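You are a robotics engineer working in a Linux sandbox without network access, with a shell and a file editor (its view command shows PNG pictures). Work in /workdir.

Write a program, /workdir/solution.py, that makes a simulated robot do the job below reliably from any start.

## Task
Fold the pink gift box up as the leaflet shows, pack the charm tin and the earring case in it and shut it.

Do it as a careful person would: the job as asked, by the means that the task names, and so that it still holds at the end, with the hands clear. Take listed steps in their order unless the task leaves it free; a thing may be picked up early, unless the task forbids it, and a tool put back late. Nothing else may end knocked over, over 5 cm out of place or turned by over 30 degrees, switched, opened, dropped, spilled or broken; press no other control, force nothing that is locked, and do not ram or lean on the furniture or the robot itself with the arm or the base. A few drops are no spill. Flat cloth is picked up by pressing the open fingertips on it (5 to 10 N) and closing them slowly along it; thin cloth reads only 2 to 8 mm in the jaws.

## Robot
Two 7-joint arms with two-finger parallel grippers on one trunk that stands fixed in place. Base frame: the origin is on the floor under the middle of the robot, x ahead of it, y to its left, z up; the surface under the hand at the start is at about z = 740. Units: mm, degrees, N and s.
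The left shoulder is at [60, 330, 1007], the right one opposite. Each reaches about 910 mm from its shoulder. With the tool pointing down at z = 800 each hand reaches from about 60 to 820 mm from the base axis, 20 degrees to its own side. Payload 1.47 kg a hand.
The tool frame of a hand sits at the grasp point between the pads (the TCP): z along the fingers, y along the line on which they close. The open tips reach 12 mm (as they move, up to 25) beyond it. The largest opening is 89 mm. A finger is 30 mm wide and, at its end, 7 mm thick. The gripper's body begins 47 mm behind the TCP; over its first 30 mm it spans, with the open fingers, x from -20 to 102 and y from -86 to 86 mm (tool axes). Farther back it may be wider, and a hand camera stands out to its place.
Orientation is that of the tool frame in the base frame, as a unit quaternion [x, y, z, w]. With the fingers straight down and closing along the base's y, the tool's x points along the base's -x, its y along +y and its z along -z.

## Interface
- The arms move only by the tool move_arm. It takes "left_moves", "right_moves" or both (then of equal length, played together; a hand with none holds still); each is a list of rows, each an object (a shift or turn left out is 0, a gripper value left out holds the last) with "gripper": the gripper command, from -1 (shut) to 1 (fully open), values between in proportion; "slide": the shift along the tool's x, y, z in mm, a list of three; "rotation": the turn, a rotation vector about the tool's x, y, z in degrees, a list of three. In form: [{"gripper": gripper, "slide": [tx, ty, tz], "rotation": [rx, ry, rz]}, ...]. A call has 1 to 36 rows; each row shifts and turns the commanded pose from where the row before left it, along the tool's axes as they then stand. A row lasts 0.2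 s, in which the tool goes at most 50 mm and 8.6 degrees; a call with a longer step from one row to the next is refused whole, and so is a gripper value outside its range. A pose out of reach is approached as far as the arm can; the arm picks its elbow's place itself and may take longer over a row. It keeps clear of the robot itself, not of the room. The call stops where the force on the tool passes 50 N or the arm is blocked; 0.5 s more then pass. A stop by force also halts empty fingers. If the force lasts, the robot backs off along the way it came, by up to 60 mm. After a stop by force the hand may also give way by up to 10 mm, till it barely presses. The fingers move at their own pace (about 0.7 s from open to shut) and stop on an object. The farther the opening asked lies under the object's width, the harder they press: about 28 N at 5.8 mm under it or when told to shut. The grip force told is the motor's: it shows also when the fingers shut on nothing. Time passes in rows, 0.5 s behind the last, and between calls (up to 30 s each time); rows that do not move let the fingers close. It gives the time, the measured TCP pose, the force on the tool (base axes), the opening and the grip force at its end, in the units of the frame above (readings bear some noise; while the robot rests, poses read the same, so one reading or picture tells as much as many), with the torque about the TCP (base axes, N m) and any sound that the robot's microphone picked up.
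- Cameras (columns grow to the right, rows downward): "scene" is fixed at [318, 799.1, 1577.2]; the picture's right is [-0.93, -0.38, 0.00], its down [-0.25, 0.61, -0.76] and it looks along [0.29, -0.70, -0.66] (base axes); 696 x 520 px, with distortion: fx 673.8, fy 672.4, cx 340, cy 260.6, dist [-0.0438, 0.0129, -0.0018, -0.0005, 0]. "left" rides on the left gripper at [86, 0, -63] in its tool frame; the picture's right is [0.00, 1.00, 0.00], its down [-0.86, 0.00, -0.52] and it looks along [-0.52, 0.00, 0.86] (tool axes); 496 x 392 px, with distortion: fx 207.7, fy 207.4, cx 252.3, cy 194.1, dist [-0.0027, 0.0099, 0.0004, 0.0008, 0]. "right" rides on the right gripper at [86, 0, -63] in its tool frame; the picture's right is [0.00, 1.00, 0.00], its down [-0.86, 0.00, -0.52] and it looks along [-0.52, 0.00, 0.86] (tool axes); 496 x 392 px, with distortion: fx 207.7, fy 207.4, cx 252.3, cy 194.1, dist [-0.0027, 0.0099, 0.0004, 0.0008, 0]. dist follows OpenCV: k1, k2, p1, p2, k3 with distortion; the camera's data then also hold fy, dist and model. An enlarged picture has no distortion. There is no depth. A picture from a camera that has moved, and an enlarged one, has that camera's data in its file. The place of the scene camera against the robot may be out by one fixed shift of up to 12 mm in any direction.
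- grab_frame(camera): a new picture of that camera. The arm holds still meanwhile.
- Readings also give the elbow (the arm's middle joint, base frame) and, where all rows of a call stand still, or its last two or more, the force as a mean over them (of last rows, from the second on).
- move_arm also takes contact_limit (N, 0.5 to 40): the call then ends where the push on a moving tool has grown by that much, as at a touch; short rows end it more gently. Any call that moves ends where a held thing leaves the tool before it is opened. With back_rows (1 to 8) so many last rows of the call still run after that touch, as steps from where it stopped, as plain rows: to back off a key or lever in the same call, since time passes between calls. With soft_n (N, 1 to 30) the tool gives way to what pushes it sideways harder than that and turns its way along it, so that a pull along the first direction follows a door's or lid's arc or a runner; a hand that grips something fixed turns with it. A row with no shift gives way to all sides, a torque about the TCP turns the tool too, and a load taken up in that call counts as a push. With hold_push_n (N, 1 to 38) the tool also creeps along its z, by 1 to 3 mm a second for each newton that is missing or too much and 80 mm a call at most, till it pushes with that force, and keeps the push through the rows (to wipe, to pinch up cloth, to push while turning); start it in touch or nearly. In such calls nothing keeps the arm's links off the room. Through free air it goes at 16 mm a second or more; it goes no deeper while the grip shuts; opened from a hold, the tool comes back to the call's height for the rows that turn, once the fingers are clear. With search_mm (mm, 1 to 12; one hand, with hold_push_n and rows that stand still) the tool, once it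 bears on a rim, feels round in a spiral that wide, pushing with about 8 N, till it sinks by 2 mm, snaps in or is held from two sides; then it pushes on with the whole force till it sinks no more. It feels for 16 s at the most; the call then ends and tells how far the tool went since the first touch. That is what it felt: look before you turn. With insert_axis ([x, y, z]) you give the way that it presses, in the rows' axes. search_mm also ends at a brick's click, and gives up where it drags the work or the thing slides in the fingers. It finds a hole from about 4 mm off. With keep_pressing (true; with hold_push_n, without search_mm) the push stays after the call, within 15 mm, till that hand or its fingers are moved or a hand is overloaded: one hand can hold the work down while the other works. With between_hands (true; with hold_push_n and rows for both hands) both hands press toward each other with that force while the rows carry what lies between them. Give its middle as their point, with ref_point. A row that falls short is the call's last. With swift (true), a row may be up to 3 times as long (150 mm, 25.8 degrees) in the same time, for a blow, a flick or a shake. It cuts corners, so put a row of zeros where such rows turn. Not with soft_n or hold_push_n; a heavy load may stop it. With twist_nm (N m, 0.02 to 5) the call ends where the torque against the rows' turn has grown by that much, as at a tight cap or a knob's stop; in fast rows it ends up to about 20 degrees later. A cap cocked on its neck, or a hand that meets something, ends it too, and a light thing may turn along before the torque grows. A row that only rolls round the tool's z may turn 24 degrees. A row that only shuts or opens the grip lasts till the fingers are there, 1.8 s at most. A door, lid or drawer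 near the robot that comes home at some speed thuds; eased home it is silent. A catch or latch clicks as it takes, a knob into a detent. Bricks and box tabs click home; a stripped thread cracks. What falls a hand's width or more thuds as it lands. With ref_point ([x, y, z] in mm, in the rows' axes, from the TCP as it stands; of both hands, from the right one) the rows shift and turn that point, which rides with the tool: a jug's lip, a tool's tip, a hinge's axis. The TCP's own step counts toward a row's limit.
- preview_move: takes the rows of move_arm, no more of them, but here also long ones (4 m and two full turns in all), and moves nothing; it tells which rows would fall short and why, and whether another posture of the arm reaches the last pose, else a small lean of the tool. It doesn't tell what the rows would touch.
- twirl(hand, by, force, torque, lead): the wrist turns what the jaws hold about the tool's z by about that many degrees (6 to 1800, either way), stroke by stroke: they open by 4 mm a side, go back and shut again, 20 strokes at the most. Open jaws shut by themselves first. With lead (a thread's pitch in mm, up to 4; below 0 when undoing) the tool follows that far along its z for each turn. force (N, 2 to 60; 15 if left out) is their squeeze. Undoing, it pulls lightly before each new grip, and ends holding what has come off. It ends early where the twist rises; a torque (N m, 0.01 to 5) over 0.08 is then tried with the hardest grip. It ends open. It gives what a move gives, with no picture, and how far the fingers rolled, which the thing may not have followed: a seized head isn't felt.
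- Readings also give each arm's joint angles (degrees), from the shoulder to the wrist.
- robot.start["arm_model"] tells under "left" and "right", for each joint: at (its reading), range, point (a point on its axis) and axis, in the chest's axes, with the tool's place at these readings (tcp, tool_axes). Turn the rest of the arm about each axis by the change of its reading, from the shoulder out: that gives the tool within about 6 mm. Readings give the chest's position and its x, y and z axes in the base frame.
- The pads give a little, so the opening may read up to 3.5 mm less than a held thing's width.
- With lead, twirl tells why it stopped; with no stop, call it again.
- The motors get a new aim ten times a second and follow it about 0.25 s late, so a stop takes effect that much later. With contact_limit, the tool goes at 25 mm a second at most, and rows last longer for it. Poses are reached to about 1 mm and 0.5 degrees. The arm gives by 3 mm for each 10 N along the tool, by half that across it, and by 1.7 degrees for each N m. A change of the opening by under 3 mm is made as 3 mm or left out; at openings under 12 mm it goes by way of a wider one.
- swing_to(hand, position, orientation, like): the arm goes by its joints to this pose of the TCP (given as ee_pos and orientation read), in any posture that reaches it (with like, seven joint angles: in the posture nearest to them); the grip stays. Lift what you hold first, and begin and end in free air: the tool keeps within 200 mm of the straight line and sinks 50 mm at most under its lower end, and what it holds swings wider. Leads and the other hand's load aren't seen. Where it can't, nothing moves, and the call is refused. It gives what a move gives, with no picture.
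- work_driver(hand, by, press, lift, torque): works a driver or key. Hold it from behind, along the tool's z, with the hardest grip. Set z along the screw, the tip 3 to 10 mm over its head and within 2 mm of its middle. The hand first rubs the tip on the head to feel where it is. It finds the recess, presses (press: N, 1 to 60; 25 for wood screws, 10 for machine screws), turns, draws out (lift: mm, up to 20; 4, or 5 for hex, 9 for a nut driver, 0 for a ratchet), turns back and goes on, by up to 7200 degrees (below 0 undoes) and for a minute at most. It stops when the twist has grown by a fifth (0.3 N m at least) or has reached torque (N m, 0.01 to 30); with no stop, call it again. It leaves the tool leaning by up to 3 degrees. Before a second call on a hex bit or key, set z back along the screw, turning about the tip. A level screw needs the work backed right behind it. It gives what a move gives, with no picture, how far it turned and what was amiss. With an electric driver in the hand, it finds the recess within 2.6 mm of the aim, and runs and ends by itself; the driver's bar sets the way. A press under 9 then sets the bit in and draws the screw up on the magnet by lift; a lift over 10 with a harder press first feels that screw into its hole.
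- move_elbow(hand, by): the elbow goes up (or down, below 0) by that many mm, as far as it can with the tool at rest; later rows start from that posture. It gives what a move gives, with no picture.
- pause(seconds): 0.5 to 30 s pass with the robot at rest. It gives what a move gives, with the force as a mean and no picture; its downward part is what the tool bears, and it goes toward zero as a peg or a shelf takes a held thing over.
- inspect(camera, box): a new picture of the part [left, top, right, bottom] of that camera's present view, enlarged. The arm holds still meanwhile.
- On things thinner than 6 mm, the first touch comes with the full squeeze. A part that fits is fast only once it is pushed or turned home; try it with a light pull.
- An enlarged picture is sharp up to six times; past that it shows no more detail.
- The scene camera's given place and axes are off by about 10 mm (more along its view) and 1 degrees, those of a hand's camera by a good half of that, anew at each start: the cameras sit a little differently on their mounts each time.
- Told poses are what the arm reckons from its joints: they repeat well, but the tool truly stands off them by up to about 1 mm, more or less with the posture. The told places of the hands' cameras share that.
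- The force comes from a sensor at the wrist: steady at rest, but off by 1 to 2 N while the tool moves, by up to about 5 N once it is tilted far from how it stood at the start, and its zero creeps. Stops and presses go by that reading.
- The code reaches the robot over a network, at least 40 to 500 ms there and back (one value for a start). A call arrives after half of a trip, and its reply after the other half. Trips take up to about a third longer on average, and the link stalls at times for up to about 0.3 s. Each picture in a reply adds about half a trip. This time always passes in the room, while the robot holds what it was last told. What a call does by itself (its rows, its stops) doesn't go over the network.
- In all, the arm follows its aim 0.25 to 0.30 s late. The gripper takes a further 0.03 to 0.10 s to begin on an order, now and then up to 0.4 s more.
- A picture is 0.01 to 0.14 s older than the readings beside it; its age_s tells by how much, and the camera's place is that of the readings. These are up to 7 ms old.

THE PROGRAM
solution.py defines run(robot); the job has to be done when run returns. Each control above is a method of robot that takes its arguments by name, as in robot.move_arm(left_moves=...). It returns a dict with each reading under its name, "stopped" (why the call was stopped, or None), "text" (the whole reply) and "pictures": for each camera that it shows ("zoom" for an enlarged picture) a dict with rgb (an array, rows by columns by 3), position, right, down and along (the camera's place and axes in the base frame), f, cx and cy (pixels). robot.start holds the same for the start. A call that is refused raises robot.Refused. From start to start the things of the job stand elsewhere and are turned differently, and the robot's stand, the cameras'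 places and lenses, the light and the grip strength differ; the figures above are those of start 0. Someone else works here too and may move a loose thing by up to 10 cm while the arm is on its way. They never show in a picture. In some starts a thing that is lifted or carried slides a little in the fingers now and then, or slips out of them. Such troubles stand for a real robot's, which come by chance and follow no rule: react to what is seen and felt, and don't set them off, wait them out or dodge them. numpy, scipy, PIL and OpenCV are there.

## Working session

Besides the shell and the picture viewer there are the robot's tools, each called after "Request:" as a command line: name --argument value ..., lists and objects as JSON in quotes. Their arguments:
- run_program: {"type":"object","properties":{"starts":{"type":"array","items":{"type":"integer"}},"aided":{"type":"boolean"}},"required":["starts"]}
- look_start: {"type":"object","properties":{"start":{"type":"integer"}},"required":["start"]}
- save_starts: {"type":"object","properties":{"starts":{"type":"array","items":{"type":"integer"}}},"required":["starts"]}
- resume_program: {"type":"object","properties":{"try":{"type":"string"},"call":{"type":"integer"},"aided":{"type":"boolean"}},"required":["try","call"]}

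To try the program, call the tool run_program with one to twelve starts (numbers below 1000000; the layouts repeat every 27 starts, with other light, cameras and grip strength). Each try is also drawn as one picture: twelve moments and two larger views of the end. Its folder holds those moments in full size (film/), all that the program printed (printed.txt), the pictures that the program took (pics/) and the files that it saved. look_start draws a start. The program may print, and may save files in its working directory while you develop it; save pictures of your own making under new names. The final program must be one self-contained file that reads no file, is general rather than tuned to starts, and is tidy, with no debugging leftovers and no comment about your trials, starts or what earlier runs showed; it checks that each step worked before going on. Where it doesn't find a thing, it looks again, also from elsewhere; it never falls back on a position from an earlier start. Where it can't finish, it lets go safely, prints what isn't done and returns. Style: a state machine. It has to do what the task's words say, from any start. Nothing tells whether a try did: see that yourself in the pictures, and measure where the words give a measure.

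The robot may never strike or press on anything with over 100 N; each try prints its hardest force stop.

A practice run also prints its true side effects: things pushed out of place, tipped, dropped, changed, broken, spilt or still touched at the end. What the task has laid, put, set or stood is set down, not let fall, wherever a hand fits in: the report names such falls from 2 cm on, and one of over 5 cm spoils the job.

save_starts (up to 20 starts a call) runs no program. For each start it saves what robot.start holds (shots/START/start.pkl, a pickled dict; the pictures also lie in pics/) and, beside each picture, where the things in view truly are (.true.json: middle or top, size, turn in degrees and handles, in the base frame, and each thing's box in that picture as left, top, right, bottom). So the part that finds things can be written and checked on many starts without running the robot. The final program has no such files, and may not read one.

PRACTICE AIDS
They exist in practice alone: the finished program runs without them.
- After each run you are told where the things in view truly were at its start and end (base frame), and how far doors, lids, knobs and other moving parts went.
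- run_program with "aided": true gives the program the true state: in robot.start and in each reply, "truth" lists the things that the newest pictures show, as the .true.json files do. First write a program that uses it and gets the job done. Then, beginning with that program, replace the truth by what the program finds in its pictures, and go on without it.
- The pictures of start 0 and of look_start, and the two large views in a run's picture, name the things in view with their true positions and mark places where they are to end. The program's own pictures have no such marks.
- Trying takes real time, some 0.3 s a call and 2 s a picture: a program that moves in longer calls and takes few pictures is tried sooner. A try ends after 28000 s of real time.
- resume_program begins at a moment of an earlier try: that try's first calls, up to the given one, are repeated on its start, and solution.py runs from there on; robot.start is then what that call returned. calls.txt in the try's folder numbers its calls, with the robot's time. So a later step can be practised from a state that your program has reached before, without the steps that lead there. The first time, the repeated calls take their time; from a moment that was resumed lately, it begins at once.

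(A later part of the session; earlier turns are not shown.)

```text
truly, at the start (base frame, mm): pink gift box middle [508.0, -231.0, 741.0], turned 101.0 degrees; charm tin middle [513.0, 83.0, 748.0], turned 98.0 degrees; pink gift box inside top [506.0, -232.0, 743.0], turned 101.0 degrees; earring case middle [510.0, -455.0, 748.0], turned 105.0 degrees; pink gift box left back ear middle [439.0, -354.0, 741.0], turned to 0.0 degrees (shut 90.0, open 0.0); pink gift box left side middle [529.0, -337.0, 741.0], turned to -0.0 degrees (shut 90.0, open 0.0); pink gift box left lid wing middle [348.0, -361.0, 741.0], turned to 0.0 degrees (shut 90.0, open 0.0); pink gift box right back ear middle [397.0, -144.0, 741.0], turned to 0.0 degrees (shut 90.0, open 0.0); pink gift box right side middle [487.0, -126.0, 741.0], turned to -0.0 degrees (shut 90.0, open 0.0); pink gift box left front ear middle [620.0, -318.0, 741.0], turned to -0.0 degrees (shut 90.0, open 0.0); pink gift box right lid wing middle [310.0, -173.0, 741.0], turned to 0.0 degrees (shut 90.0, open 0.0); pink gift box back wall middle [417.0, -250.0, 741.0], turned to -0.0 degrees (shut 90.0, open 0.0); pink gift box right front ear middle [578.0, -108.0, 741.0], turned to -0.0 degrees (shut 90.0, open 0.0); pink gift box lid middle [332.0, -267.0, 741.0], turned to -0.0 degrees (shut 90.0, open 0.0); pink gift box front wall middle [598.0, -213.0, 741.0], turned to -0.0 degrees (shut 90.0, open 0.0); pink gift box lid flap middle [251.0, -283.0, 741.0], turned to -0.0 degrees (shut 90.0, open 0.0)
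truly, at the end (base frame, mm): pink gift box middle [505.0, -24.0, 741.0], turned 1.0 degrees; pink gift box inside top [505.0, -22.0, 743.0], turned 1.0 degrees; pink gift box wall top middle [506.0, -87.0, 793.0], turned to 90.1 degrees (shut 90.0, open 0.0); pink gift box left front ear middle [453.0, -88.0, 767.0], turned to 89.6 degrees (shut 90.0, open 0.0); pink gift box front wall middle [506.0, -91.0, 767.0], turned to 89.4 degrees (shut 90.0, open 0.0); pink gift box inner wall middle [506.0, -84.0, 767.0], turned to 89.1 degrees (shut 90.0, open 0.0); pink gift box lid flap middle [506.0, -79.0, 772.0], turned to 87.6 degrees (shut 90.0, open 0.0); pink gift box back wall middle [504.0, 44.0, 767.0], turned to 87.7 degrees (shut 90.0, open 0.0); pink gift box lid middle [505.0, -17.0, 793.0], turned to 92.0 degrees (shut 90.0, open 0.0); pink gift box left lid wing middle [429.0, -21.0, 774.0], turned to 91.1 degrees (shut 90.0, open 0.0); pink gift box left side middle [423.0, -25.0, 767.0], turned to 89.2 degrees (shut 90.0, open 0.0)
truly, parts that move: pink gift box left back ear turns from 90 (shut) to 0 (open) degrees: 0 at the start, -2.6 to 172 on the way, 89.4 at the end; pink gift box left side turns from 90 (shut) to 0 (open) degrees: -0 at the start, -0 to 135.8 on the way, 89.2 at the end; pink gift box left lid wing turns from 90 (shut) to 0 (open) degrees: 0 at the start, 0 to 172 on the way, 91.1 at the end; pink gift box right back ear turns from 90 (shut) to 0 (open) degrees: 0 at the start, -2.5 to 172 on the way, 89.4 at the end; pink gift box right side turns from 90 (shut) to 0 (open) degrees: -0 at the start, -0.1 to 135.7 on the way, 89.2 at the end; pink gift box left front ear turns from 90 (shut) to 0 (open) degrees: -0 at the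 start, -2.6 to 151.4 on the way, 89.6 at the end; pink gift box right lid wing turns from 90 (shut) to 0 (open) degrees: 0 at the start, 0 to 172 on the way, 91.2 at the end; pink gift box back wall turns from 90 (shut) to 0 (open) degrees: -0 at the start, -0.4 to 90.5 on the way, 87.7 at the end
log 047

start 20: the program ran to its end; ended at 710 s after 316 calls; force stops 0; side effects: none; picture: runs/063_start20/film.png
truly, at the start (base frame, mm): pink gift box middle [524.0, -97.0, 741.0], turned -127.0 degrees; charm tin middle [531.0, 212.0, 748.0], turned 152.0 degrees; pink gift box inside top [525.0, -99.0, 743.0], turned -127.0 degrees; earring case middle [513.0, -324.0, 748.0], turned 32.0 degrees; pink gift box right lid wing middle [610.0, -284.0, 741.0], turned to 0.0 degrees (shut 90.0, open 0.0); pink gift box right back ear middle [532.0, -238.0, 741.0], turned to 0.0 degrees (shut 90.0, open 0.0); pink gift box left front ear middle [516.0, 44.0, 741.0], turned to -0.0 degrees (shut 90.0, open 0.0); pink gift box right side middle [459.0, -183.0, 741.0], turned to -0.0 degrees (shut 90.0, open 0.0); pink gift box inner wall middle [405.0, -6.0, 741.0], turned to -0.0 degrees (shut 90.0, open 0.0); pink gift box lid middle [666.0, -206.0, 741.0], turned to -0.0 degrees (shut 90.0, open 0.0); pink gift box wall top middle [428.0, -24.0, 741.0], turned to -0.0 degrees (shut 90.0, open 0.0); pink gift box back wall middle [597.0, -154.0, 741.0], turned to -0.0 degrees (shut 90.0, open 0.0); pink gift box front wall middle [451.0, -41.0, 741.0], turned to -0.0 degrees (shut 90.0, open 0.0); pink gift box lid flap middle [732.0, -257.0, 741.0], turned to 0.0 degrees (shut 90.0, open 0.0); pink gift box left side middle [589.0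, -12.0, 741.0], turned to -0.0 degrees (shut 90.0, open 0.0); pink gift box right front ear middle [385.0, -126.0, 741.0], turned to -0.0 degrees (shut 90.0, open 0.0)
truly, at the end (base frame, mm): pink gift box inside top [503.0, -25.0, 743.0], turned 0.0 degrees; pink gift box wall top middle [503.0, -90.0, 793.0], turned to 90.0 degrees (shut 90.0, open 0.0); pink gift box front wall middle [503.0, -93.0, 767.0], turned to 89.4 degrees (shut 90.0, open 0.0); pink gift box lid flap middle [503.0, -82.0, 774.0], turned to 88.2 degrees (shut 90.0, open 0.0); pink gift box inner wall middle [503.0, -86.0, 767.0], turned to 89.2 degrees (shut 90.0, open 0.0); pink gift box back wall middle [503.0, 41.0, 767.0], turned to 87.4 degrees (shut 90.0, open 0.0); pink gift box lid middle [503.0, -19.0, 794.0], turned to 91.4 degrees (shut 90.0, open 0.0); pink gift box left side middle [421.0, -27.0, 767.0], turned to 89.2 degrees (shut 90.0, open 0.0)
truly, parts that move: pink gift box right lid wing turns from 90 (shut) to 0 (open) degrees: 0 at the start, 0 to 172 on the way, 89.6 at the end; pink gift box right back ear turns from 90 (shut) to 0 (open) degrees: 0 at the start, -2.5 to 170.3 on the way, 89.4 at the end; pink gift box left front ear turns from 90 (shut) to 0 (open) degrees: -0 at the start, -0.9 to 153.4 on the way, 89.6 at the end; pink gift box right side turns from 90 (shut) to 0 (open) degrees: -0 at the start, -0 to 135.7 on the way, 89.2 at the end; pink gift box inner wall turns from 90 (shut) to 0 (open) degrees: -0 at the start, -0 to 111 on the way, 89.2 at the end; pink gift box lid turns from 90 (shut) to 0 (open) degrees: -0 at the start, -0.1 to 91.4 on the way, 91.4 at the end; pink gift box wall top turns from 90 (shut) to 0 (open) degrees: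 -0 at the start, -0 to 92.5 on the way, 90 at the end; pink gift box back wall turns from 90 (shut) to 0 (open) degrees: -0 at the start, -0.5 to 90.5 on the way, 87.4 at the end
log 045

start 23: the program ran to its end; ended at 640 s after 271 calls; force stops 0; side effects: none; picture: runs/063_start23/film.png
truly, at the start (base frame, mm): pink gift box middle [552.0, 80.0, 741.0], turned -93.0 degrees; charm tin middle [572.0, 283.0, 748.0], turned 99.0 degrees; pink gift box inside top [553.0, 80.0, 743.0], turned -93.0 degrees; earring case middle [591.0, -127.0, 748.0], turned -31.0 degrees; pink gift box right front ear middle [454.0, -23.0, 741.0], turned to -0.0 degrees (shut 90.0, open 0.0); pink gift box right side middle [547.0, -27.0, 741.0], turned to -0.0 degrees (shut 90.0, open 0.0); pink gift box left front ear middle [465.0, 191.0, 741.0], turned to -0.0 degrees (shut 90.0, open 0.0); pink gift box left side middle [557.0, 187.0, 741.0], turned to -0.0 degrees (shut 90.0, open 0.0); pink gift box front wall middle [460.0, 84.0, 741.0], turned to -0.0 degrees (shut 90.0, open 0.0); pink gift box wall top middle [431.0, 86.0, 741.0], turned to -0.0 degrees (shut 90.0, open 0.0); pink gift box inner wall middle [402.0, 87.0, 741.0], turned to -0.0 degrees (shut 90.0, open 0.0); pink gift box right back ear middle [638.0, -31.0, 741.0], turned to 0.0 degrees (shut 90.0, open 0.0); pink gift box left back ear middle [649.0, 182.0, 741.0], turned to 0.0 degrees (shut 90.0, open 0.0); pink gift box back wall middle [644.0, 75.0, 741.0], turned to -0.0 degrees (shut 90.0, open 0.0); pink gift box right lid wing middle [729.0, -25.0, 741.0], turned to 0.0 degrees (shut 90.0, open 0.0); pink gift box lid middle [731.0, 71.0, 741.0], turned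 to -0.0 degrees (shut 90.0, open 0.0)
truly, at the end (base frame, mm): pink gift box middle [476.0, -2.0, 742.0], turned -91.0 degrees; charm tin middle [565.0, 380.0, 748.0], turned 99.0 degrees; pink gift box inside top [478.0, -2.0, 743.0], turned -91.0 degrees; earring case middle [700.0, -244.0, 748.0], turned -31.0 degrees; pink gift box right side middle [475.0, -92.0, 766.0], turned to 71.5 degrees (shut 90.0, open 0.0); pink gift box left side middle [478.0, 88.0, 766.0], turned to 70.4 degrees (shut 90.0, open 0.0); pink gift box right front ear middle [407.0, -63.0, 775.0], turned to 80.0 degrees (shut 90.0, open 0.0); pink gift box left front ear middle [409.0, 62.0, 775.0], turned to 80.2 degrees (shut 90.0, open 0.0); pink gift box right back ear middle [538.0, -65.0, 775.0], turned to 91.0 degrees (shut 90.0, open 0.0); pink gift box left back ear middle [540.0, 60.0, 775.0], turned to 90.7 degrees (shut 90.0, open 0.0); pink gift box inner wall middle [394.0, -1.0, 805.0], turned to 73.6 degrees (shut 90.0, open 0.0)
truly, parts that move: pink gift box right front ear turns from 90 (shut) to 0 (open) degrees: -0 at the start, -2.8 to 153.2 on the way, 80 at the end; pink gift box right side turns from 90 (shut) to 0 (open) degrees: -0 at the start, -0.1 to 135.9 on the way, 71.5 at the end; pink gift box left front ear turns from 90 (shut) to 0 (open) degrees: -0 at the start, -1.4 to 153.6 on the way, 80.2 at the end; pink gift box left side turns from 90 (shut) to 0 (open) degrees: -0 at the start, -0 to 135 on the way, 70.4 at the end; pink gift box front wall turns from 90 (shut) to 0 (open) degrees: -0 at the start, -0 to 90.6 on the way, 51.7 at the end; pink gift box wall top turns from 90 (shut) to 0 (open) degrees: -0 at the start, -5.1 to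 74.7 on the way, 12.4 at the end; pink gift box inner wall turns from 90 (shut) to 0 (open) degrees: -0 at the start, -0 to 126.6 on the way, 73.6 at the end; pink gift box right back ear turns from 90 (shut) to 0 (open) degrees: 0 at the start, -2.7 to 172 on the way, 91 at the end
log 052
Trouble in locking the front wall: the tabs have not clicked into their slots
Trouble in locking the front wall: the tabs have not clicked into their slots
Trouble in locking the front wall: the tabs have not clicked into their slots
Trouble in locking the front wall: the inner wall is not against the front wall
Not done: locking the front wall; folding the lid's wings; turning the box; folding the flap; raising the back wall; packing the charm tin; packing the earring case; shutting the lid

start 24: the program ran to its end; ended at 725 s after 303 calls; force stops 0; side effects: none; picture: runs/063_start24/film.png
truly, at the start (base frame, mm): pink gift box middle [496.0, 67.0, 741.0], turned -100.0 degrees; charm tin middle [588.0, 272.0, 748.0], turned 0.0 degrees; pink gift box inside top [498.0, 67.0, 743.0], turned -100.0 degrees; earring case middle [495.0, -144.0, 748.0], turned -12.0 degrees; pink gift box right side middle [477.0, -39.0, 741.0], turned to -0.0 degrees (shut 90.0, open 0.0); pink gift box right front ear middle [386.0, -22.0, 741.0], turned to -0.0 degrees (shut 90.0, open 0.0); pink gift box left side middle [515.0, 172.0, 741.0], turned to -0.0 degrees (shut 90.0, open 0.0); pink gift box right back ear middle [567.0, -55.0, 741.0], turned to 0.0 degrees (shut 90.0, open 0.0); pink gift box left back ear middle [605.0, 156.0, 741.0], turned to 0.0 degrees (shut 90.0, open 0.0); pink gift box left front ear middle [424.0, 188.0, 741.0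], turned to -0.0 degrees (shut 90.0, open 0.0); pink gift box left lid wing middle [692.0, 129.0, 741.0], turned to 0.0 degrees (shut 90.0, open 0.0); pink gift box front wall middle [405.0, 83.0, 741.0], turned to -0.0 degrees (shut 90.0, open 0.0); pink gift box right lid wing middle [658.0, -60.0, 741.0], turned to 0.0 degrees (shut 90.0, open 0.0); pink gift box wall top middle [377.0, 88.0, 741.0], turned to -0.0 degrees (shut 90.0, open 0.0); pink gift box back wall middle [587.0, 51.0, 741.0], turned to -0.0 degrees (shut 90.0, open 0.0); pink gift box inner wall middle [349.0, 93.0, 741.0], turned to -0.0 degrees (shut 90.0, open 0.0)
truly, at the end (base frame, mm): pink gift box inside top [505.0, -27.0, 743.0], turned 0.0 degrees; pink gift box wall top middle [505.0, -92.0, 793.0], turned to 90.2 degrees (shut 90.0, open 0.0); pink gift box front wall middle [505.0, -95.0, 767.0], turned to 89.4 degrees (shut 90.0, open 0.0); pink gift box lid flap middle [505.0, -84.0, 775.0], turned to 88.6 degrees (shut 90.0, open 0.0); pink gift box inner wall middle [505.0, -88.0, 767.0], turned to 89.0 degrees (shut 90.0, open 0.0); pink gift box lid middle [505.0, -21.0, 794.0], turned to 90.8 degrees (shut 90.0, open 0.0); pink gift box left lid wing middle [428.0, -25.0, 776.0], turned to 90.6 degrees (shut 90.0, open 0.0); pink gift box back wall middle [505.0, 39.0, 767.0], turned to 87.4 degrees (shut 90.0, open 0.0); pink gift box left side middle [423.0, -28.0, 767.0], turned to 89.2 degrees (shut 90.0, open 0.0)
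truly, parts that move: pink gift box right side turns from 90 (shut) to 0 (open) degrees: -0 at the start, -0.1 to 134.6 on the way, 89.2 at the end; pink gift box right front ear turns from 90 (shut) to 0 (open) degrees: -0 at the start, -0.8 to 153.9 on the way, 89.6 at the end; pink gift box left side turns from 90 (shut) to 0 (open) degrees: -0 at the start, -0 to 134.6 on the way, 89.2 at the end; pink gift box right back ear turns from 90 (shut) to 0 (open) degrees: 0 at the start, -0.8 to 172 on the way, 89.4 at the end; pink gift box left back ear turns from 90 (shut) to 0 (open) degrees: 0 at the start, -0.8 to 172 on the way, 89.4 at the end; pink gift box left front ear turns from 90 (shut) to 0 (open) degrees: -0 at the start, -0.8 to 150.8 on the way, 89.6 at the end; pink gift box left lid wing turns from 90 (shut) to 0 (open) degrees: 0 at the start, 0 to 172 on the way, 90.6 at the end; pink gift box front wall turns from 90 (shut) to 0 (open) degrees: -0 at the start, -0 to 90.5 on the way, 89.4 at the end
log 046

start 26: the program ran to its end; ended at 591 s after 211 calls; force stops 0; side effects: none; picture: runs/063_start26/film.png
truly, at the start (base frame, mm): pink gift box middle [551.0, 48.0, 741.0], turned -75.0 degrees; charm tin middle [589.0, 274.0, 748.0], turned 52.0 degrees; pink gift box inside top [552.0, 48.0, 743.0], turned -75.0 degrees; earring case middle [536.0, -209.0, 748.0], turned -8.0 degrees; pink gift box right front ear middle [490.0, -80.0, 741.0], turned to -0.0 degrees (shut 90.0, open 0.0); pink gift box inner wall middle [407.0, 8.0, 741.0], turned to -0.0 degrees (shut 90.0, open 0.0); pink gift box wall top middle [434.0, 15.0, 741.0], turned to -0.0 degrees (shut 90.0, open 0.0); pink gift box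 front wall middle [462.0, 23.0, 741.0], turned to -0.0 degrees (shut 90.0, open 0.0); pink gift box left side middle [522.0, 151.0, 741.0], turned to -0.0 degrees (shut 90.0, open 0.0); pink gift box right side middle [579.0, -56.0, 741.0], turned to -0.0 degrees (shut 90.0, open 0.0); pink gift box left front ear middle [433.0, 126.0, 741.0], turned to -0.0 degrees (shut 90.0, open 0.0); pink gift box left back ear middle [611.0, 175.0, 741.0], turned to 0.0 degrees (shut 90.0, open 0.0); pink gift box right back ear middle [668.0, -31.0, 741.0], turned to 0.0 degrees (shut 90.0, open 0.0); pink gift box left lid wing middle [701.0, 189.0, 741.0], turned to 0.0 degrees (shut 90.0, open 0.0); pink gift box back wall middle [640.0, 72.0, 741.0], turned to -0.0 degrees (shut 90.0, open 0.0); pink gift box lid middle [724.0, 95.0, 741.0], turned to -0.0 degrees (shut 90.0, open 0.0)
truly, at the end (base frame, mm): pink gift box middle [524.0, -16.0, 742.0], turned -88.0 degrees; charm tin middle [627.0, 365.0, 748.0], turned 53.0 degrees; pink gift box inside top [526.0, -16.0, 743.0], turned -88.0 degrees; earring case middle [550.0, -320.0, 748.0], turned -8.0 degrees; pink gift box right side middle [527.0, -105.0, 766.0], turned to 72.7 degrees (shut 90.0, open 0.0); pink gift box right front ear middle [458.0, -80.0, 774.0], turned to 79.8 degrees (shut 90.0, open 0.0); pink gift box left side middle [522.0, 73.0, 766.0], turned to 72.5 degrees (shut 90.0, open 0.0); pink gift box left front ear middle [452.0, 44.0, 774.0], turned to 76.2 degrees (shut 90.0, open 0.0); pink gift box right back ear middle [589.0, -76.0, 774.0], turned to 91.5 degrees (shut 90.0, open 0.0); pink gift box inner wall middle [395.0, -20.0, 788.0], turned to 1.3 degrees (shut 90.0, open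 0.0)
truly, parts that move: pink gift box right front ear turns from 90 (shut) to 0 (open) degrees: -0 at the start, -1.7 to 151.8 on the way, 79.8 at the end; pink gift box inner wall turns from 90 (shut) to 0 (open) degrees: -0 at the start, -0 to 13.9 on the way, 1.3 at the end; pink gift box wall top turns from 90 (shut) to 0 (open) degrees: -0 at the start, -0 to 75.7 on the way, 41.8 at the end; pink gift box front wall turns from 90 (shut) to 0 (open) degrees: -0 at the start, -0 to 89.3 on the way, 20.2 at the end; pink gift box left side turns from 90 (shut) to 0 (open) degrees: -0 at the start, -0 to 135 on the way, 72.5 at the end; pink gift box right side turns from 90 (shut) to 0 (open) degrees: -0 at the start, -0 to 135.2 on the way, 72.7 at the end; pink gift box left front ear turns from 90 (shut) to 0 (open) degrees: -0 at the start, -1.4 to 154.4 on the way, 76.2 at the end; pink gift box left back ear turns from 90 (shut) to 0 (open) degrees: 0 at the start, -1.4 to 172 on the way, 91.7 at the end
log 049
Trouble in locking the front wall: the inner wall is not against the front wall
Trouble in locking the front wall: a hand met something on its way down
Trouble in locking the front wall: a hand met something on its way down
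Trouble in locking the front wall: a hand met something on its way down
Not done: locking the front wall; folding the lid's wings; turning the box; folding the flap; raising the back wall; packing the charm tin; packing the earring case; shutting the lid

start 4: the program ran to its end; ended at 733 s after 314 calls; force stops 0; side effects: none; picture: runs/063_start4/film.png
truly, at the start (base frame, mm): pink gift box middle [585.0, -58.0, 741.0], turned -126.0 degrees; charm tin middle [488.0, 204.0, 748.0], turned 125.0 degrees; pink gift box inside top [586.0, -59.0, 743.0], turned -126.0 degrees; earring case middle [591.0, -318.0, 748.0], turned -138.0 degrees; pink gift box right back ear middle [596.0, -199.0, 741.0], turned to 0.0 degrees (shut 90.0, open 0.0); pink gift box right side middle [522.0, -145.0, 741.0], turned to -0.0 degrees (shut 90.0, open 0.0); pink gift box right lid wing middle [675.0, -243.0, 741.0], turned to 0.0 degrees (shut 90.0, open 0.0); pink gift box back wall middle [660.0, -113.0, 741.0], turned to -0.0 degrees (shut 90.0, open 0.0); pink gift box right front ear middle [447.0, -90.0, 741.0], turned to -0.0 degrees (shut 90.0, open 0.0); pink gift box lid middle [730.0, -164.0, 741.0], turned to -0.0 degrees (shut 90.0, open 0.0); pink gift box inner wall middle [464.0, 30.0, 741.0], turned to -0.0 degrees (shut 90.0, open 0.0); pink gift box wall top middle [487.0, 14.0, 741.0], turned to -0.0 degrees (shut 90.0, open 0.0); pink gift box left front ear middle [574.0, 83.0, 741.0], turned to -0.0 degrees (shut 90.0, open 0.0); pink gift box lid flap middle [796.0, -213.0, 741.0], turned to 0.0 degrees (shut 90.0, open 0.0); pink gift box front wall middle [511.0, -4.0, 741.0], turned to -0.0 degrees (shut 90.0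, open 0.0); pink gift box left back ear middle [722.0, -26.0, 741.0], turned to 0.0 degrees (shut 90.0, open 0.0)
truly, at the end (base frame, mm): pink gift box inside top [505.0, -23.0, 743.0], turned 0.0 degrees; pink gift box wall top middle [505.0, -88.0, 792.0], turned to 91.2 degrees (shut 90.0, open 0.0); pink gift box front wall middle [505.0, -92.0, 767.0], turned to 89.4 degrees (shut 90.0, open 0.0); pink gift box lid flap middle [505.0, -80.0, 775.0], turned to 88.6 degrees (shut 90.0, open 0.0); pink gift box inner wall middle [505.0, -85.0, 767.0], turned to 88.0 degrees (shut 90.0, open 0.0); pink gift box back wall middle [505.0, 43.0, 767.0], turned to 87.4 degrees (shut 90.0, open 0.0); pink gift box lid middle [505.0, -18.0, 794.0], turned to 90.8 degrees (shut 90.0, open 0.0); pink gift box left lid wing middle [428.0, -21.0, 776.0], turned to 90.3 degrees (shut 90.0, open 0.0); pink gift box left side middle [423.0, -25.0, 767.0], turned to 89.3 degrees (shut 90.0, open 0.0)
truly, parts that move: pink gift box right back ear turns from 90 (shut) to 0 (open) degrees: 0 at the start, -3.7 to 172 on the way, 89.4 at the end; pink gift box right side turns from 90 (shut) to 0 (open) degrees: -0 at the start, -0 to 136.5 on the way, 89.3 at the end; pink gift box right lid wing turns from 90 (shut) to 0 (open) degrees: 0 at the start, 0 to 172 on the way, 90.3 at the end; pink gift box back wall turns from 90 (shut) to 0 (open) degrees: -0 at the start, -0.7 to 90.5 on the way, 87.4 at the end; pink gift box right front ear turns from 90 (shut) to 0 (open) degrees: -0 at the start, -3.7 to 150.3 on the way, 89.6 at the end; pink gift box lid turns from 90 (shut) to 0 (open) degrees: -0 at the start, -0.1 to 90.8 on the way, 90.8 at the end; pink gift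 box inner wall turns from 90 (shut) to 0 (open) degrees: -0 at the start, -0 to 109.6 on the way, 88 at the end; pink gift box wall top turns from 90 (shut) to 0 (open) degrees: -0 at the start, -0 to 97.7 on the way, 91.2 at the end
log 051

start 10: the program ran to its end; ended at 975 s after 431 calls; force stops 0; side effects: none; picture: runs/063_start10/film.png
truly, at the start (base frame, mm): pink gift box middle [503.0, 11.0, 741.0], turned -97.0 degrees; charm tin middle [488.0, 207.0, 748.0], turned 98.0 degrees; pink gift box inside top [505.0, 11.0, 743.0], turned -97.0 degrees; earring case middle [537.0, -240.0, 748.0], turned 128.0 degrees; pink gift box left front ear middle [425.0, 129.0, 741.0], turned to -0.0 degrees (shut 90.0, open 0.0); pink gift box left side middle [517.0, 117.0, 741.0], turned to -0.0 degrees (shut 90.0, open 0.0); pink gift box wall top middle [383.0, 27.0, 741.0], turned to -0.0 degrees (shut 90.0, open 0.0); pink gift box front wall middle [411.0, 23.0, 741.0], turned to -0.0 degrees (shut 90.0, open 0.0); pink gift box inner wall middle [355.0, 30.0, 741.0], turned to -0.0 degrees (shut 90.0, open 0.0); pink gift box right front ear middle [398.0, -83.0, 741.0], turned to -0.0 degrees (shut 90.0, open 0.0); pink gift box right side middle [489.0, -95.0, 741.0], turned to -0.0 degrees (shut 90.0, open 0.0); pink gift box left back ear middle [608.0, 105.0, 741.0], turned to 0.0 degrees (shut 90.0, open 0.0); pink gift box right back ear middle [580.0, -107.0, 741.0], turned to 0.0 degrees (shut 90.0, open 0.0); pink gift box back wall middle [595.0, -1.0, 741.0], turned to -0.0 degrees (shut 90.0, open 0.0); pink gift box left lid wing middle [696.0, 83.0, 741.0], turned to 0.0 degrees (shut 90.0, open 0.0);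 pink gift box right lid wing middle [671.0, -108.0, 741.0], turned to 0.0 degrees (shut 90.0, open 0.0)
truly, at the end (base frame, mm): pink gift box inside top [504.0, -26.0, 743.0], turned 0.0 degrees; pink gift box wall top middle [504.0, -91.0, 793.0], turned to 87.8 degrees (shut 90.0, open 0.0); pink gift box front wall middle [504.0, -94.0, 767.0], turned to 89.4 degrees (shut 90.0, open 0.0); pink gift box lid flap middle [504.0, -82.0, 773.0], turned to 87.9 degrees (shut 90.0, open 0.0); pink gift box inner wall middle [504.0, -87.0, 768.0], turned to 91.4 degrees (shut 90.0, open 0.0); pink gift box back wall middle [504.0, 40.0, 767.0], turned to 87.5 degrees (shut 90.0, open 0.0); pink gift box lid middle [504.0, -20.0, 793.0], turned to 91.6 degrees (shut 90.0, open 0.0); pink gift box left lid wing middle [427.0, -23.0, 774.0], turned to 89.8 degrees (shut 90.0, open 0.0); pink gift box left side middle [422.0, -27.0, 767.0], turned to 89.2 degrees (shut 90.0, open 0.0)
truly, parts that move: pink gift box left front ear turns from 90 (shut) to 0 (open) degrees: -0 at the start, -0.7 to 151.1 on the way, 89.6 at the end; pink gift box left side turns from 90 (shut) to 0 (open) degrees: -0 at the start, -0 to 134.6 on the way, 89.2 at the end; pink gift box wall top turns from 90 (shut) to 0 (open) degrees: -0 at the start, -0 to 91.4 on the way, 87.8 at the end; pink gift box front wall turns from 90 (shut) to 0 (open) degrees: -0 at the start, -0 to 90.7 on the way, 89.4 at the end; pink gift box inner wall turns from 90 (shut) to 0 (open) degrees: -0 at the start, -0 to 127 on the way, 91.4 at the end; pink gift box right front ear turns from 90 (shut) to 0 (open) degrees: -0 at the start, -2.4 to 152 on the way, 89.6 at the end; pink gift box right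 side turns from 90 (shut) to 0 (open) degrees: -0 at the start, -0 to 135.7 on the way, 89.2 at the end; pink gift box left back ear turns from 90 (shut) to 0 (open) degrees: 0 at the start, -0.7 to 172 on the way, 89.4 at the end
log 050
Trouble in locking the front wall: the arm was stopped: passed its limit (injected)
Trouble in locking the front wall: the tabs have not clicked into their slots
Trouble in locking the front wall: the inner wall is not against the front wall

start 13: the program ran to its end; ended at 769 s after 323 calls; force stops 0; side effects: none; picture: runs/063_start13/film.png
truly, at the start (base frame, mm): pink gift box middle [460.0, -52.0, 741.0], turned -76.0 degrees; charm tin middle [513.0, 204.0, 748.0], turned -74.0 degrees; pink gift box inside top [461.0, -51.0, 743.0], turned -76.0 degrees; earring case middle [527.0, -331.0, 748.0], turned 77.0 degrees; pink gift box right back ear middle [574.0, -134.0, 741.0], turned to 0.0 degrees (shut 90.0, open 0.0); pink gift box right side middle [485.0, -156.0, 741.0], turned to -0.0 degrees (shut 90.0, open 0.0); pink gift box right lid wing middle [659.0, -103.0, 741.0], turned to 0.0 degrees (shut 90.0, open 0.0); pink gift box left side middle [435.0, 52.0, 741.0], turned to -0.0 degrees (shut 90.0, open 0.0); pink gift box left front ear middle [345.0, 31.0, 741.0], turned to -0.0 degrees (shut 90.0, open 0.0); pink gift box right front ear middle [395.0, -178.0, 741.0], turned to -0.0 degrees (shut 90.0, open 0.0); pink gift box left back ear middle [524.0, 74.0, 741.0], turned to 0.0 degrees (shut 90.0, open 0.0); pink gift box back wall middle [549.0, -30.0, 741.0], turned to -0.0 degrees (shut 90.0, open 0.0); pink gift box front wall middle [370.0, -73.0, 741.0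], turned to -0.0 degrees (shut 90.0, open 0.0); pink gift box lid middle [634.0, -10.0, 741.0], turned to -0.0 degrees (shut 90.0, open 0.0); pink gift box wall top middle [342.0, -80.0, 741.0], turned to -0.0 degrees (shut 90.0, open 0.0); pink gift box inner wall middle [314.0, -87.0, 741.0], turned to -0.0 degrees (shut 90.0, open 0.0)
truly, at the end (base frame, mm): pink gift box inside top [504.0, -26.0, 743.0], turned 0.0 degrees; pink gift box wall top middle [505.0, -91.0, 792.0], turned to 91.7 degrees (shut 90.0, open 0.0); pink gift box front wall middle [505.0, -95.0, 767.0], turned to 89.4 degrees (shut 90.0, open 0.0); pink gift box lid flap middle [505.0, -83.0, 773.0], turned to 87.9 degrees (shut 90.0, open 0.0); pink gift box inner wall middle [505.0, -88.0, 767.0], turned to 87.5 degrees (shut 90.0, open 0.0); pink gift box lid middle [504.0, -21.0, 793.0], turned to 91.7 degrees (shut 90.0, open 0.0); pink gift box back wall middle [504.0, 40.0, 767.0], turned to 87.5 degrees (shut 90.0, open 0.0); pink gift box left lid wing middle [428.0, -24.0, 774.0], turned to 90.3 degrees (shut 90.0, open 0.0); pink gift box left side middle [423.0, -28.0, 767.0], turned to 89.4 degrees (shut 90.0, open 0.0)
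truly, parts that move: pink gift box right back ear turns from 90 (shut) to 0 (open) degrees: 0 at the start, -1.8 to 172 on the way, 89.4 at the end; pink gift box right side turns from 90 (shut) to 0 (open) degrees: -0 at the start, -0 to 135.3 on the way, 89.4 at the end; pink gift box right lid wing turns from 90 (shut) to 0 (open) degrees: 0 at the start, 0 to 172 on the way, 90.3 at the end; pink gift box left side turns from 90 (shut) to 0 (open) degrees: -0 at the start, -0.1 to 135.7 on the way, 89.4 at the end; pink gift box left front ear turns from 90 (shut) to 0 (open) degrees: -0 at the start, -2.6 to 149.8 on the way, 89.6 at the end; pink gift box right front ear turns from 90 (shut) to 0 (open) degrees: -0 at the start, -1.9 to 154 on the way, 89.6 at the end; pink gift box left back ear turns from 90 (shut) to 0 (open) degrees: 0 at the start, -2.5 to 172 on the way, 89.4 at the end; pink gift box back wall turns from 90 (shut) to 0 (open) degrees: -0 at the start, -0.4 to 90.5 on the way, 87.5 at the end
log 044
Trouble in making room: the charm tin is not in the fingers
Trouble in locking the front wall: the arm was stopped: passed its limit (injected)

start 7: the program ran to its end; ended at 786 s after 341 calls; force stops 0; side effects: none; picture: runs/063_start7/film.png
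truly, at the start (base frame, mm): pink gift box middle [647.0, -49.0, 741.0], turned 37.0 degrees; charm tin middle [617.0, 275.0, 748.0], turned -156.0 degrees; pink gift box inside top [646.0, -48.0, 743.0], turned 37.0 degrees; earring case middle [487.0, -289.0, 748.0], turned 48.0 degrees; pink gift box lid flap middle [490.0, 160.0, 741.0], turned to 0.0 degrees (shut 90.0, open 0.0); pink gift box left lid wing middle [461.0, 39.0, 741.0], turned to 0.0 degrees (shut 90.0, open 0.0); pink gift box lid middle [539.0, 94.0, 741.0], turned to -0.0 degrees (shut 90.0, open 0.0); pink gift box left side middle [561.0, -114.0, 741.0], turned to -0.0 degrees (shut 90.0, open 0.0); pink gift box left back ear middle [506.0, -40.0, 741.0], turned to 0.0 degrees (shut 90.0, open 0.0); pink gift box right lid wing middle [614.0, 154.0, 741.0], turned to 0.0 degrees (shut 90.0, open 0.0); pink gift box left front ear middle [617.0, -188.0, 741.0], turned to -0.0 degrees (shut 90.0, open 0.0); pink gift box back wall middle [592.0, 24.0, 741.0], turned to -0.0 degrees (shut 90.0, open 0.0); pink gift box right back ear middle [678.0, 88.0, 741.0], turned to 0.0 degrees (shut 90.0, open 0.0); pink gift box front wall middle [703.0, -123.0, 741.0], turned to -0.0 degrees (shut 90.0, open 0.0); pink gift box wall top middle [720.0, -146.0, 741.0], turned to -0.0 degrees (shut 90.0, open 0.0); pink gift box inner wall middle [737.0, -169.0, 741.0], turned to -0.0 degrees (shut 90.0, open 0.0)
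truly, at the end (base frame, mm): pink gift box inside top [504.0, -25.0, 743.0], turned 0.0 degrees; pink gift box wall top middle [505.0, -90.0, 792.0], turned to 90.6 degrees (shut 90.0, open 0.0); pink gift box front wall middle [505.0, -93.0, 767.0], turned to 89.4 degrees (shut 90.0, open 0.0); pink gift box lid flap middle [505.0, -82.0, 773.0], turned to 87.9 degrees (shut 90.0, open 0.0); pink gift box inner wall middle [505.0, -86.0, 767.0], turned to 88.6 degrees (shut 90.0, open 0.0); pink gift box back wall middle [504.0, 41.0, 767.0], turned to 87.5 degrees (shut 90.0, open 0.0); pink gift box lid middle [504.0, -19.0, 793.0], turned to 91.7 degrees (shut 90.0, open 0.0); pink gift box left lid wing middle [428.0, -23.0, 774.0], turned to 90.8 degrees (shut 90.0, open 0.0); pink gift box left side middle [423.0, -26.0, 767.0], turned to 89.3 degrees (shut 90.0, open 0.0)
truly, parts that move: pink gift box lid flap turns from 90 (shut) to 0 (open) degrees: 0 at the start, 0 to 122.1 on the way, 87.9 at the end; pink gift box left lid wing turns from 90 (shut) to 0 (open) degrees: 0 at the start, 0 to 172 on the way, 90.8 at the end; pink gift box lid turns from 90 (shut) to 0 (open) degrees: -0 at the start, -0.1 to 91.7 on the way, 91.7 at the end; pink gift box left side turns from 90 (shut) to 0 (open) degrees: -0 at the start, -0.1 to 135.3 on the way, 89.3 at the end; pink gift box left back ear turns from 90 (shut) to 0 (open) degrees: 0 at the start, -1.8 to 172 on the way, 89.4 at the end; pink gift box right lid wing turns from 90 (shut) to 0 (open) degrees: 0 at the start, 0 to 172 on the way, 89.9 at the end; pink gift box left front ear turns from 90 (shut) to 0 (open) degrees: -0 at the start, -1.9 to 153.4 on the way, 89.6 at the end; pink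 gift box back wall turns from 90 (shut) to 0 (open) degrees: -0 at the start, -0.6 to 90.5 on the way, 87.5 at the end
log 048
Trouble in making room: the charm tin is not in the fingers
Trouble in packing the earring case: a finger came down on the earring case
```

```bash
cd /workdir; head -1 logs/043.txt; grep -n "survey" logs/04[3-9].txt logs/05[0-4].txt | cut -c1-190; ./lg 43 22 190
```

```text
0 /workdir/runs/063_start15 Sun Dec 27 17:49:53 2026
logs/043.txt:2:26 == survey P1 440.0 [-0.1  0.   0.2  4.4  0.3  2.3] [  0.1   0.6   0.1   3.7   1.5 -17.6] -> clear_space | true [503.0, 45.0, 741.0] -117.0 err[-1.   0.2] 0.2 
logs/044.txt:2:26 == survey P1 441.0 [-0.   0.2 -0.5 -1.4  4.9  7. ] [-0.  -0.1 -0.3 -0.4  6.  -1.2] -> clear_space | true [460.0, -52.0, 741.0] -76.0 err[0.3 0.2] -0.5 
logs/045.txt:2:26 == survey P1 440.0 [-0.2 -0.2 -0.4 -0.6  1.  13.6] [-0.1 -0.5 -0.1  3.6  4.  -2.7] -> clear_space | true [524.0, -97.0, 741.0] -127.0 err[ 0.6 -0.2] -0.4 
logs/046.txt:2:26 == survey P1 441.0 [  0.3  -0.1  -0.3   0.9   2.8 -11. ] [ 0.7  0.1  0.   4.3 -0.4  1.9] -> clear_space | true [496.0, 67.0, 741.0] -100.0 err[0.4 0.3] -0.2 
logs/047.txt:2:26 == survey P1 441.0 [ 0.5  0.4 -0.5 -7.7  2.4 -1.5] [-0.2 -0.1 -0.4  0.4  4.5  0.9] -> clear_space | true [508.0, -231.0, 741.0] 101.0 err[-0.6  0. ] 0.4 
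logs/048.txt:2:26 == survey P1 491.0 [ 0.  -0.2  0.1 -4.1  3.  -0.4] [-0.1  0.1 -0.1  1.5  5.6 -2.2] -> clear_space | true [647.0, -49.0, 741.0] 37.0 err[0.2 0.4] -0.1 
logs/049.txt:2:26 == survey P1 443.0 [-0.3  0.4  0.1  2.5  2.6  3.1] [ 0.1  0.1  0.  -2.7  4.5 -1.9] -> clear_space | true [551.0, 48.0, 741.0] -75.0 err[-0.5 -0.1] 0.5 
logs/050.txt:2:26 == survey P1 441.0 [ 0.   0.2 -0.  -0.4 -2.1 -2.6] [-0.2  0.6 -0.5 -2.9  1.3  2.6] -> clear_space | true [503.0, 11.0, 741.0] -97.0 err[-1.8  0.4] -0.3 
logs/051.txt:2:26 == survey P1 489.0 [ 0.1  0.6 -0.2  2.1  2.6 -4.9] [ 0.   0.1 -0.5 -2.   1.6  9.5] -> clear_space | true [585.0, -58.0, 741.0] -126.0 err[0.7 0.1] -0.2 
logs/052.txt:2:26 == survey P1 491.0 [-1.  -0.5 -0.1 -0.1 -8.1  3.9] [-0.2 -0.2  0.2  1.8  1.2  1.8] -> clear_space | true [552.0, 80.0, 741.0] -93.0 err[ 0.1 -0.1] 0.2 
logs/053.txt:2:26 == survey P1 489.0 [-0.4 -0.2  0.2  3.9 -4.   2.4] [ 0.  -0.5 -0.3 -0.5 -0.8  8.6] -> clear_space | true [576.0, -115.0, 741.0] -87.0 err[-0.3 -0.6] -0.4 
logs/054.txt:2:26 == survey P1 489.0 [-0.2  0.6 -0.3 -1.6 -4.8  2.6] [-0.  -0.1  0.5  0.5 -5.8 -7.6] -> clear_space | true [548.0, 218.0, 741.0] -151.0 err[-1.4  0. ] -0.0 
143 look 0.92 | -94.0 err[-0.3 0.1] 0.4 IW=-0/2 RS=72/71 RFE=80/80 LS=72/72 LFE=79/79
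143 recover | -94.0 err[-0.3 0.1] 0.4 IW=-0/2 RS=72/71 RFE=80/80 LS=72/72 LFE=79/79
148 press r[125.3 32.2 188.9] F[0.1 -0.4 0.1] oF[-1. -3.2 20. ] w0.0 | -94.0 err[-0.3 0.1] 0.4 IW=-0/2 RS=72/71 RFE=80/80 LS=72/72 LFE=79/79
149 look 0.86 | -94.0 err[0. 0.5] 0.4 IW=-0/2 RS=72/72 RFE=80/80 LS=72/73 LFE=79/79
152 stop stopped in row 3 (right hand): the force on the tool changed
152 crease_front_wall TROUBLE the front end does not overhang the table | -94.0 err[0. 0.5] 0.4 IW=-0/2 RS=72/72 RFE=80/80 LS=72/73 LFE=79/79
152 roll_front_wall TROUBLE the front end does not overhang the table | -94.0 err[0. 0.5] 0.4 IW=-0/2 RS=72/72 RFE=80/80 LS=72/73 LFE=79/79
160 look 0.92 | -94.0 err[-0.2 0.7] 0.4 IW=-0/3 RS=72/72 RFE=80/80 LS=72/72 LFE=79/79
160 recover | -94.0 err[-0.2 0.7] 0.4 IW=-0/3 RS=72/72 RFE=80/80 LS=72/72 LFE=79/79
165 press r[124.8 32.4 190. ] F[0.6 -0. 0.2] oF[-1.4 -4.1 21.6] w0.0 | -94.0 err[-0.2 0.7] 0.4 IW=-0/3 RS=72/72 RFE=80/80 LS=72/72 LFE=79/79
166 look 0.87 | -94.0 err[-0.1 0.8] 0.4 IW=-0/3 RS=72/72 RFE=80/80 LS=72/72 LFE=79/79
169 stop stopped in row 3 (right hand): the force on the tool changed
169 crease_front_wall TROUBLE the front end does not overhang the table | -94.0 err[-0.1 0.8] 0.4 IW=-0/3 RS=72/72 RFE=80/80 LS=72/72 LFE=79/79
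169 roll_front_wall TROUBLE the front end does not overhang the table | -94.0 err[-0.1 0.8] 0.4 IW=-0/3 RS=72/72 RFE=80/80 LS=72/72 LFE=79/79
177 look 0.92 | -94.0 err[-0. 0.1] 0.4 IW=-0/3 RS=72/71 RFE=80/80 LS=72/72 LFE=79/79
177 recover | -94.0 err[-0. 0.1] 0.4 IW=-0/3 RS=72/71 RFE=80/80 LS=72/72 LFE=79/79
181 press r[124.2 31.5 190.9] F[-0.1 -0.2 0.2] oF[-0.8 -5.2 18.8] w0.0 | -94.0 err[-0. 0.1] 0.4 IW=-0/3 RS=72/71 RFE=80/80 LS=72/72 LFE=79/79
182 look 0.87 | -94.0 err[0.2 0.6] 0.3 RS=72/72 RFE=80/80 LS=72/72 LFE=79/80
185 stop stopped in row 3 (right hand): the force on the tool changed
185 crease_front_wall TROUBLE the front end does not overhang the table | -94.0 err[0.2 0.6] 0.3 RS=72/72 RFE=80/80 LS=72/72 LFE=79/80
185 roll_front_wall TROUBLE the front end does not overhang the table | -94.0 err[0.2 0.6] 0.3 RS=72/72 RFE=80/80 LS=72/72 LFE=79/80
191 end t=455 Sun Dec 27 18:05:58 2026 | -94.0 err[0.2 0.6] 0.3 RS=72/72 RFE=80/80 LS=72/72 LFE=79/80
```

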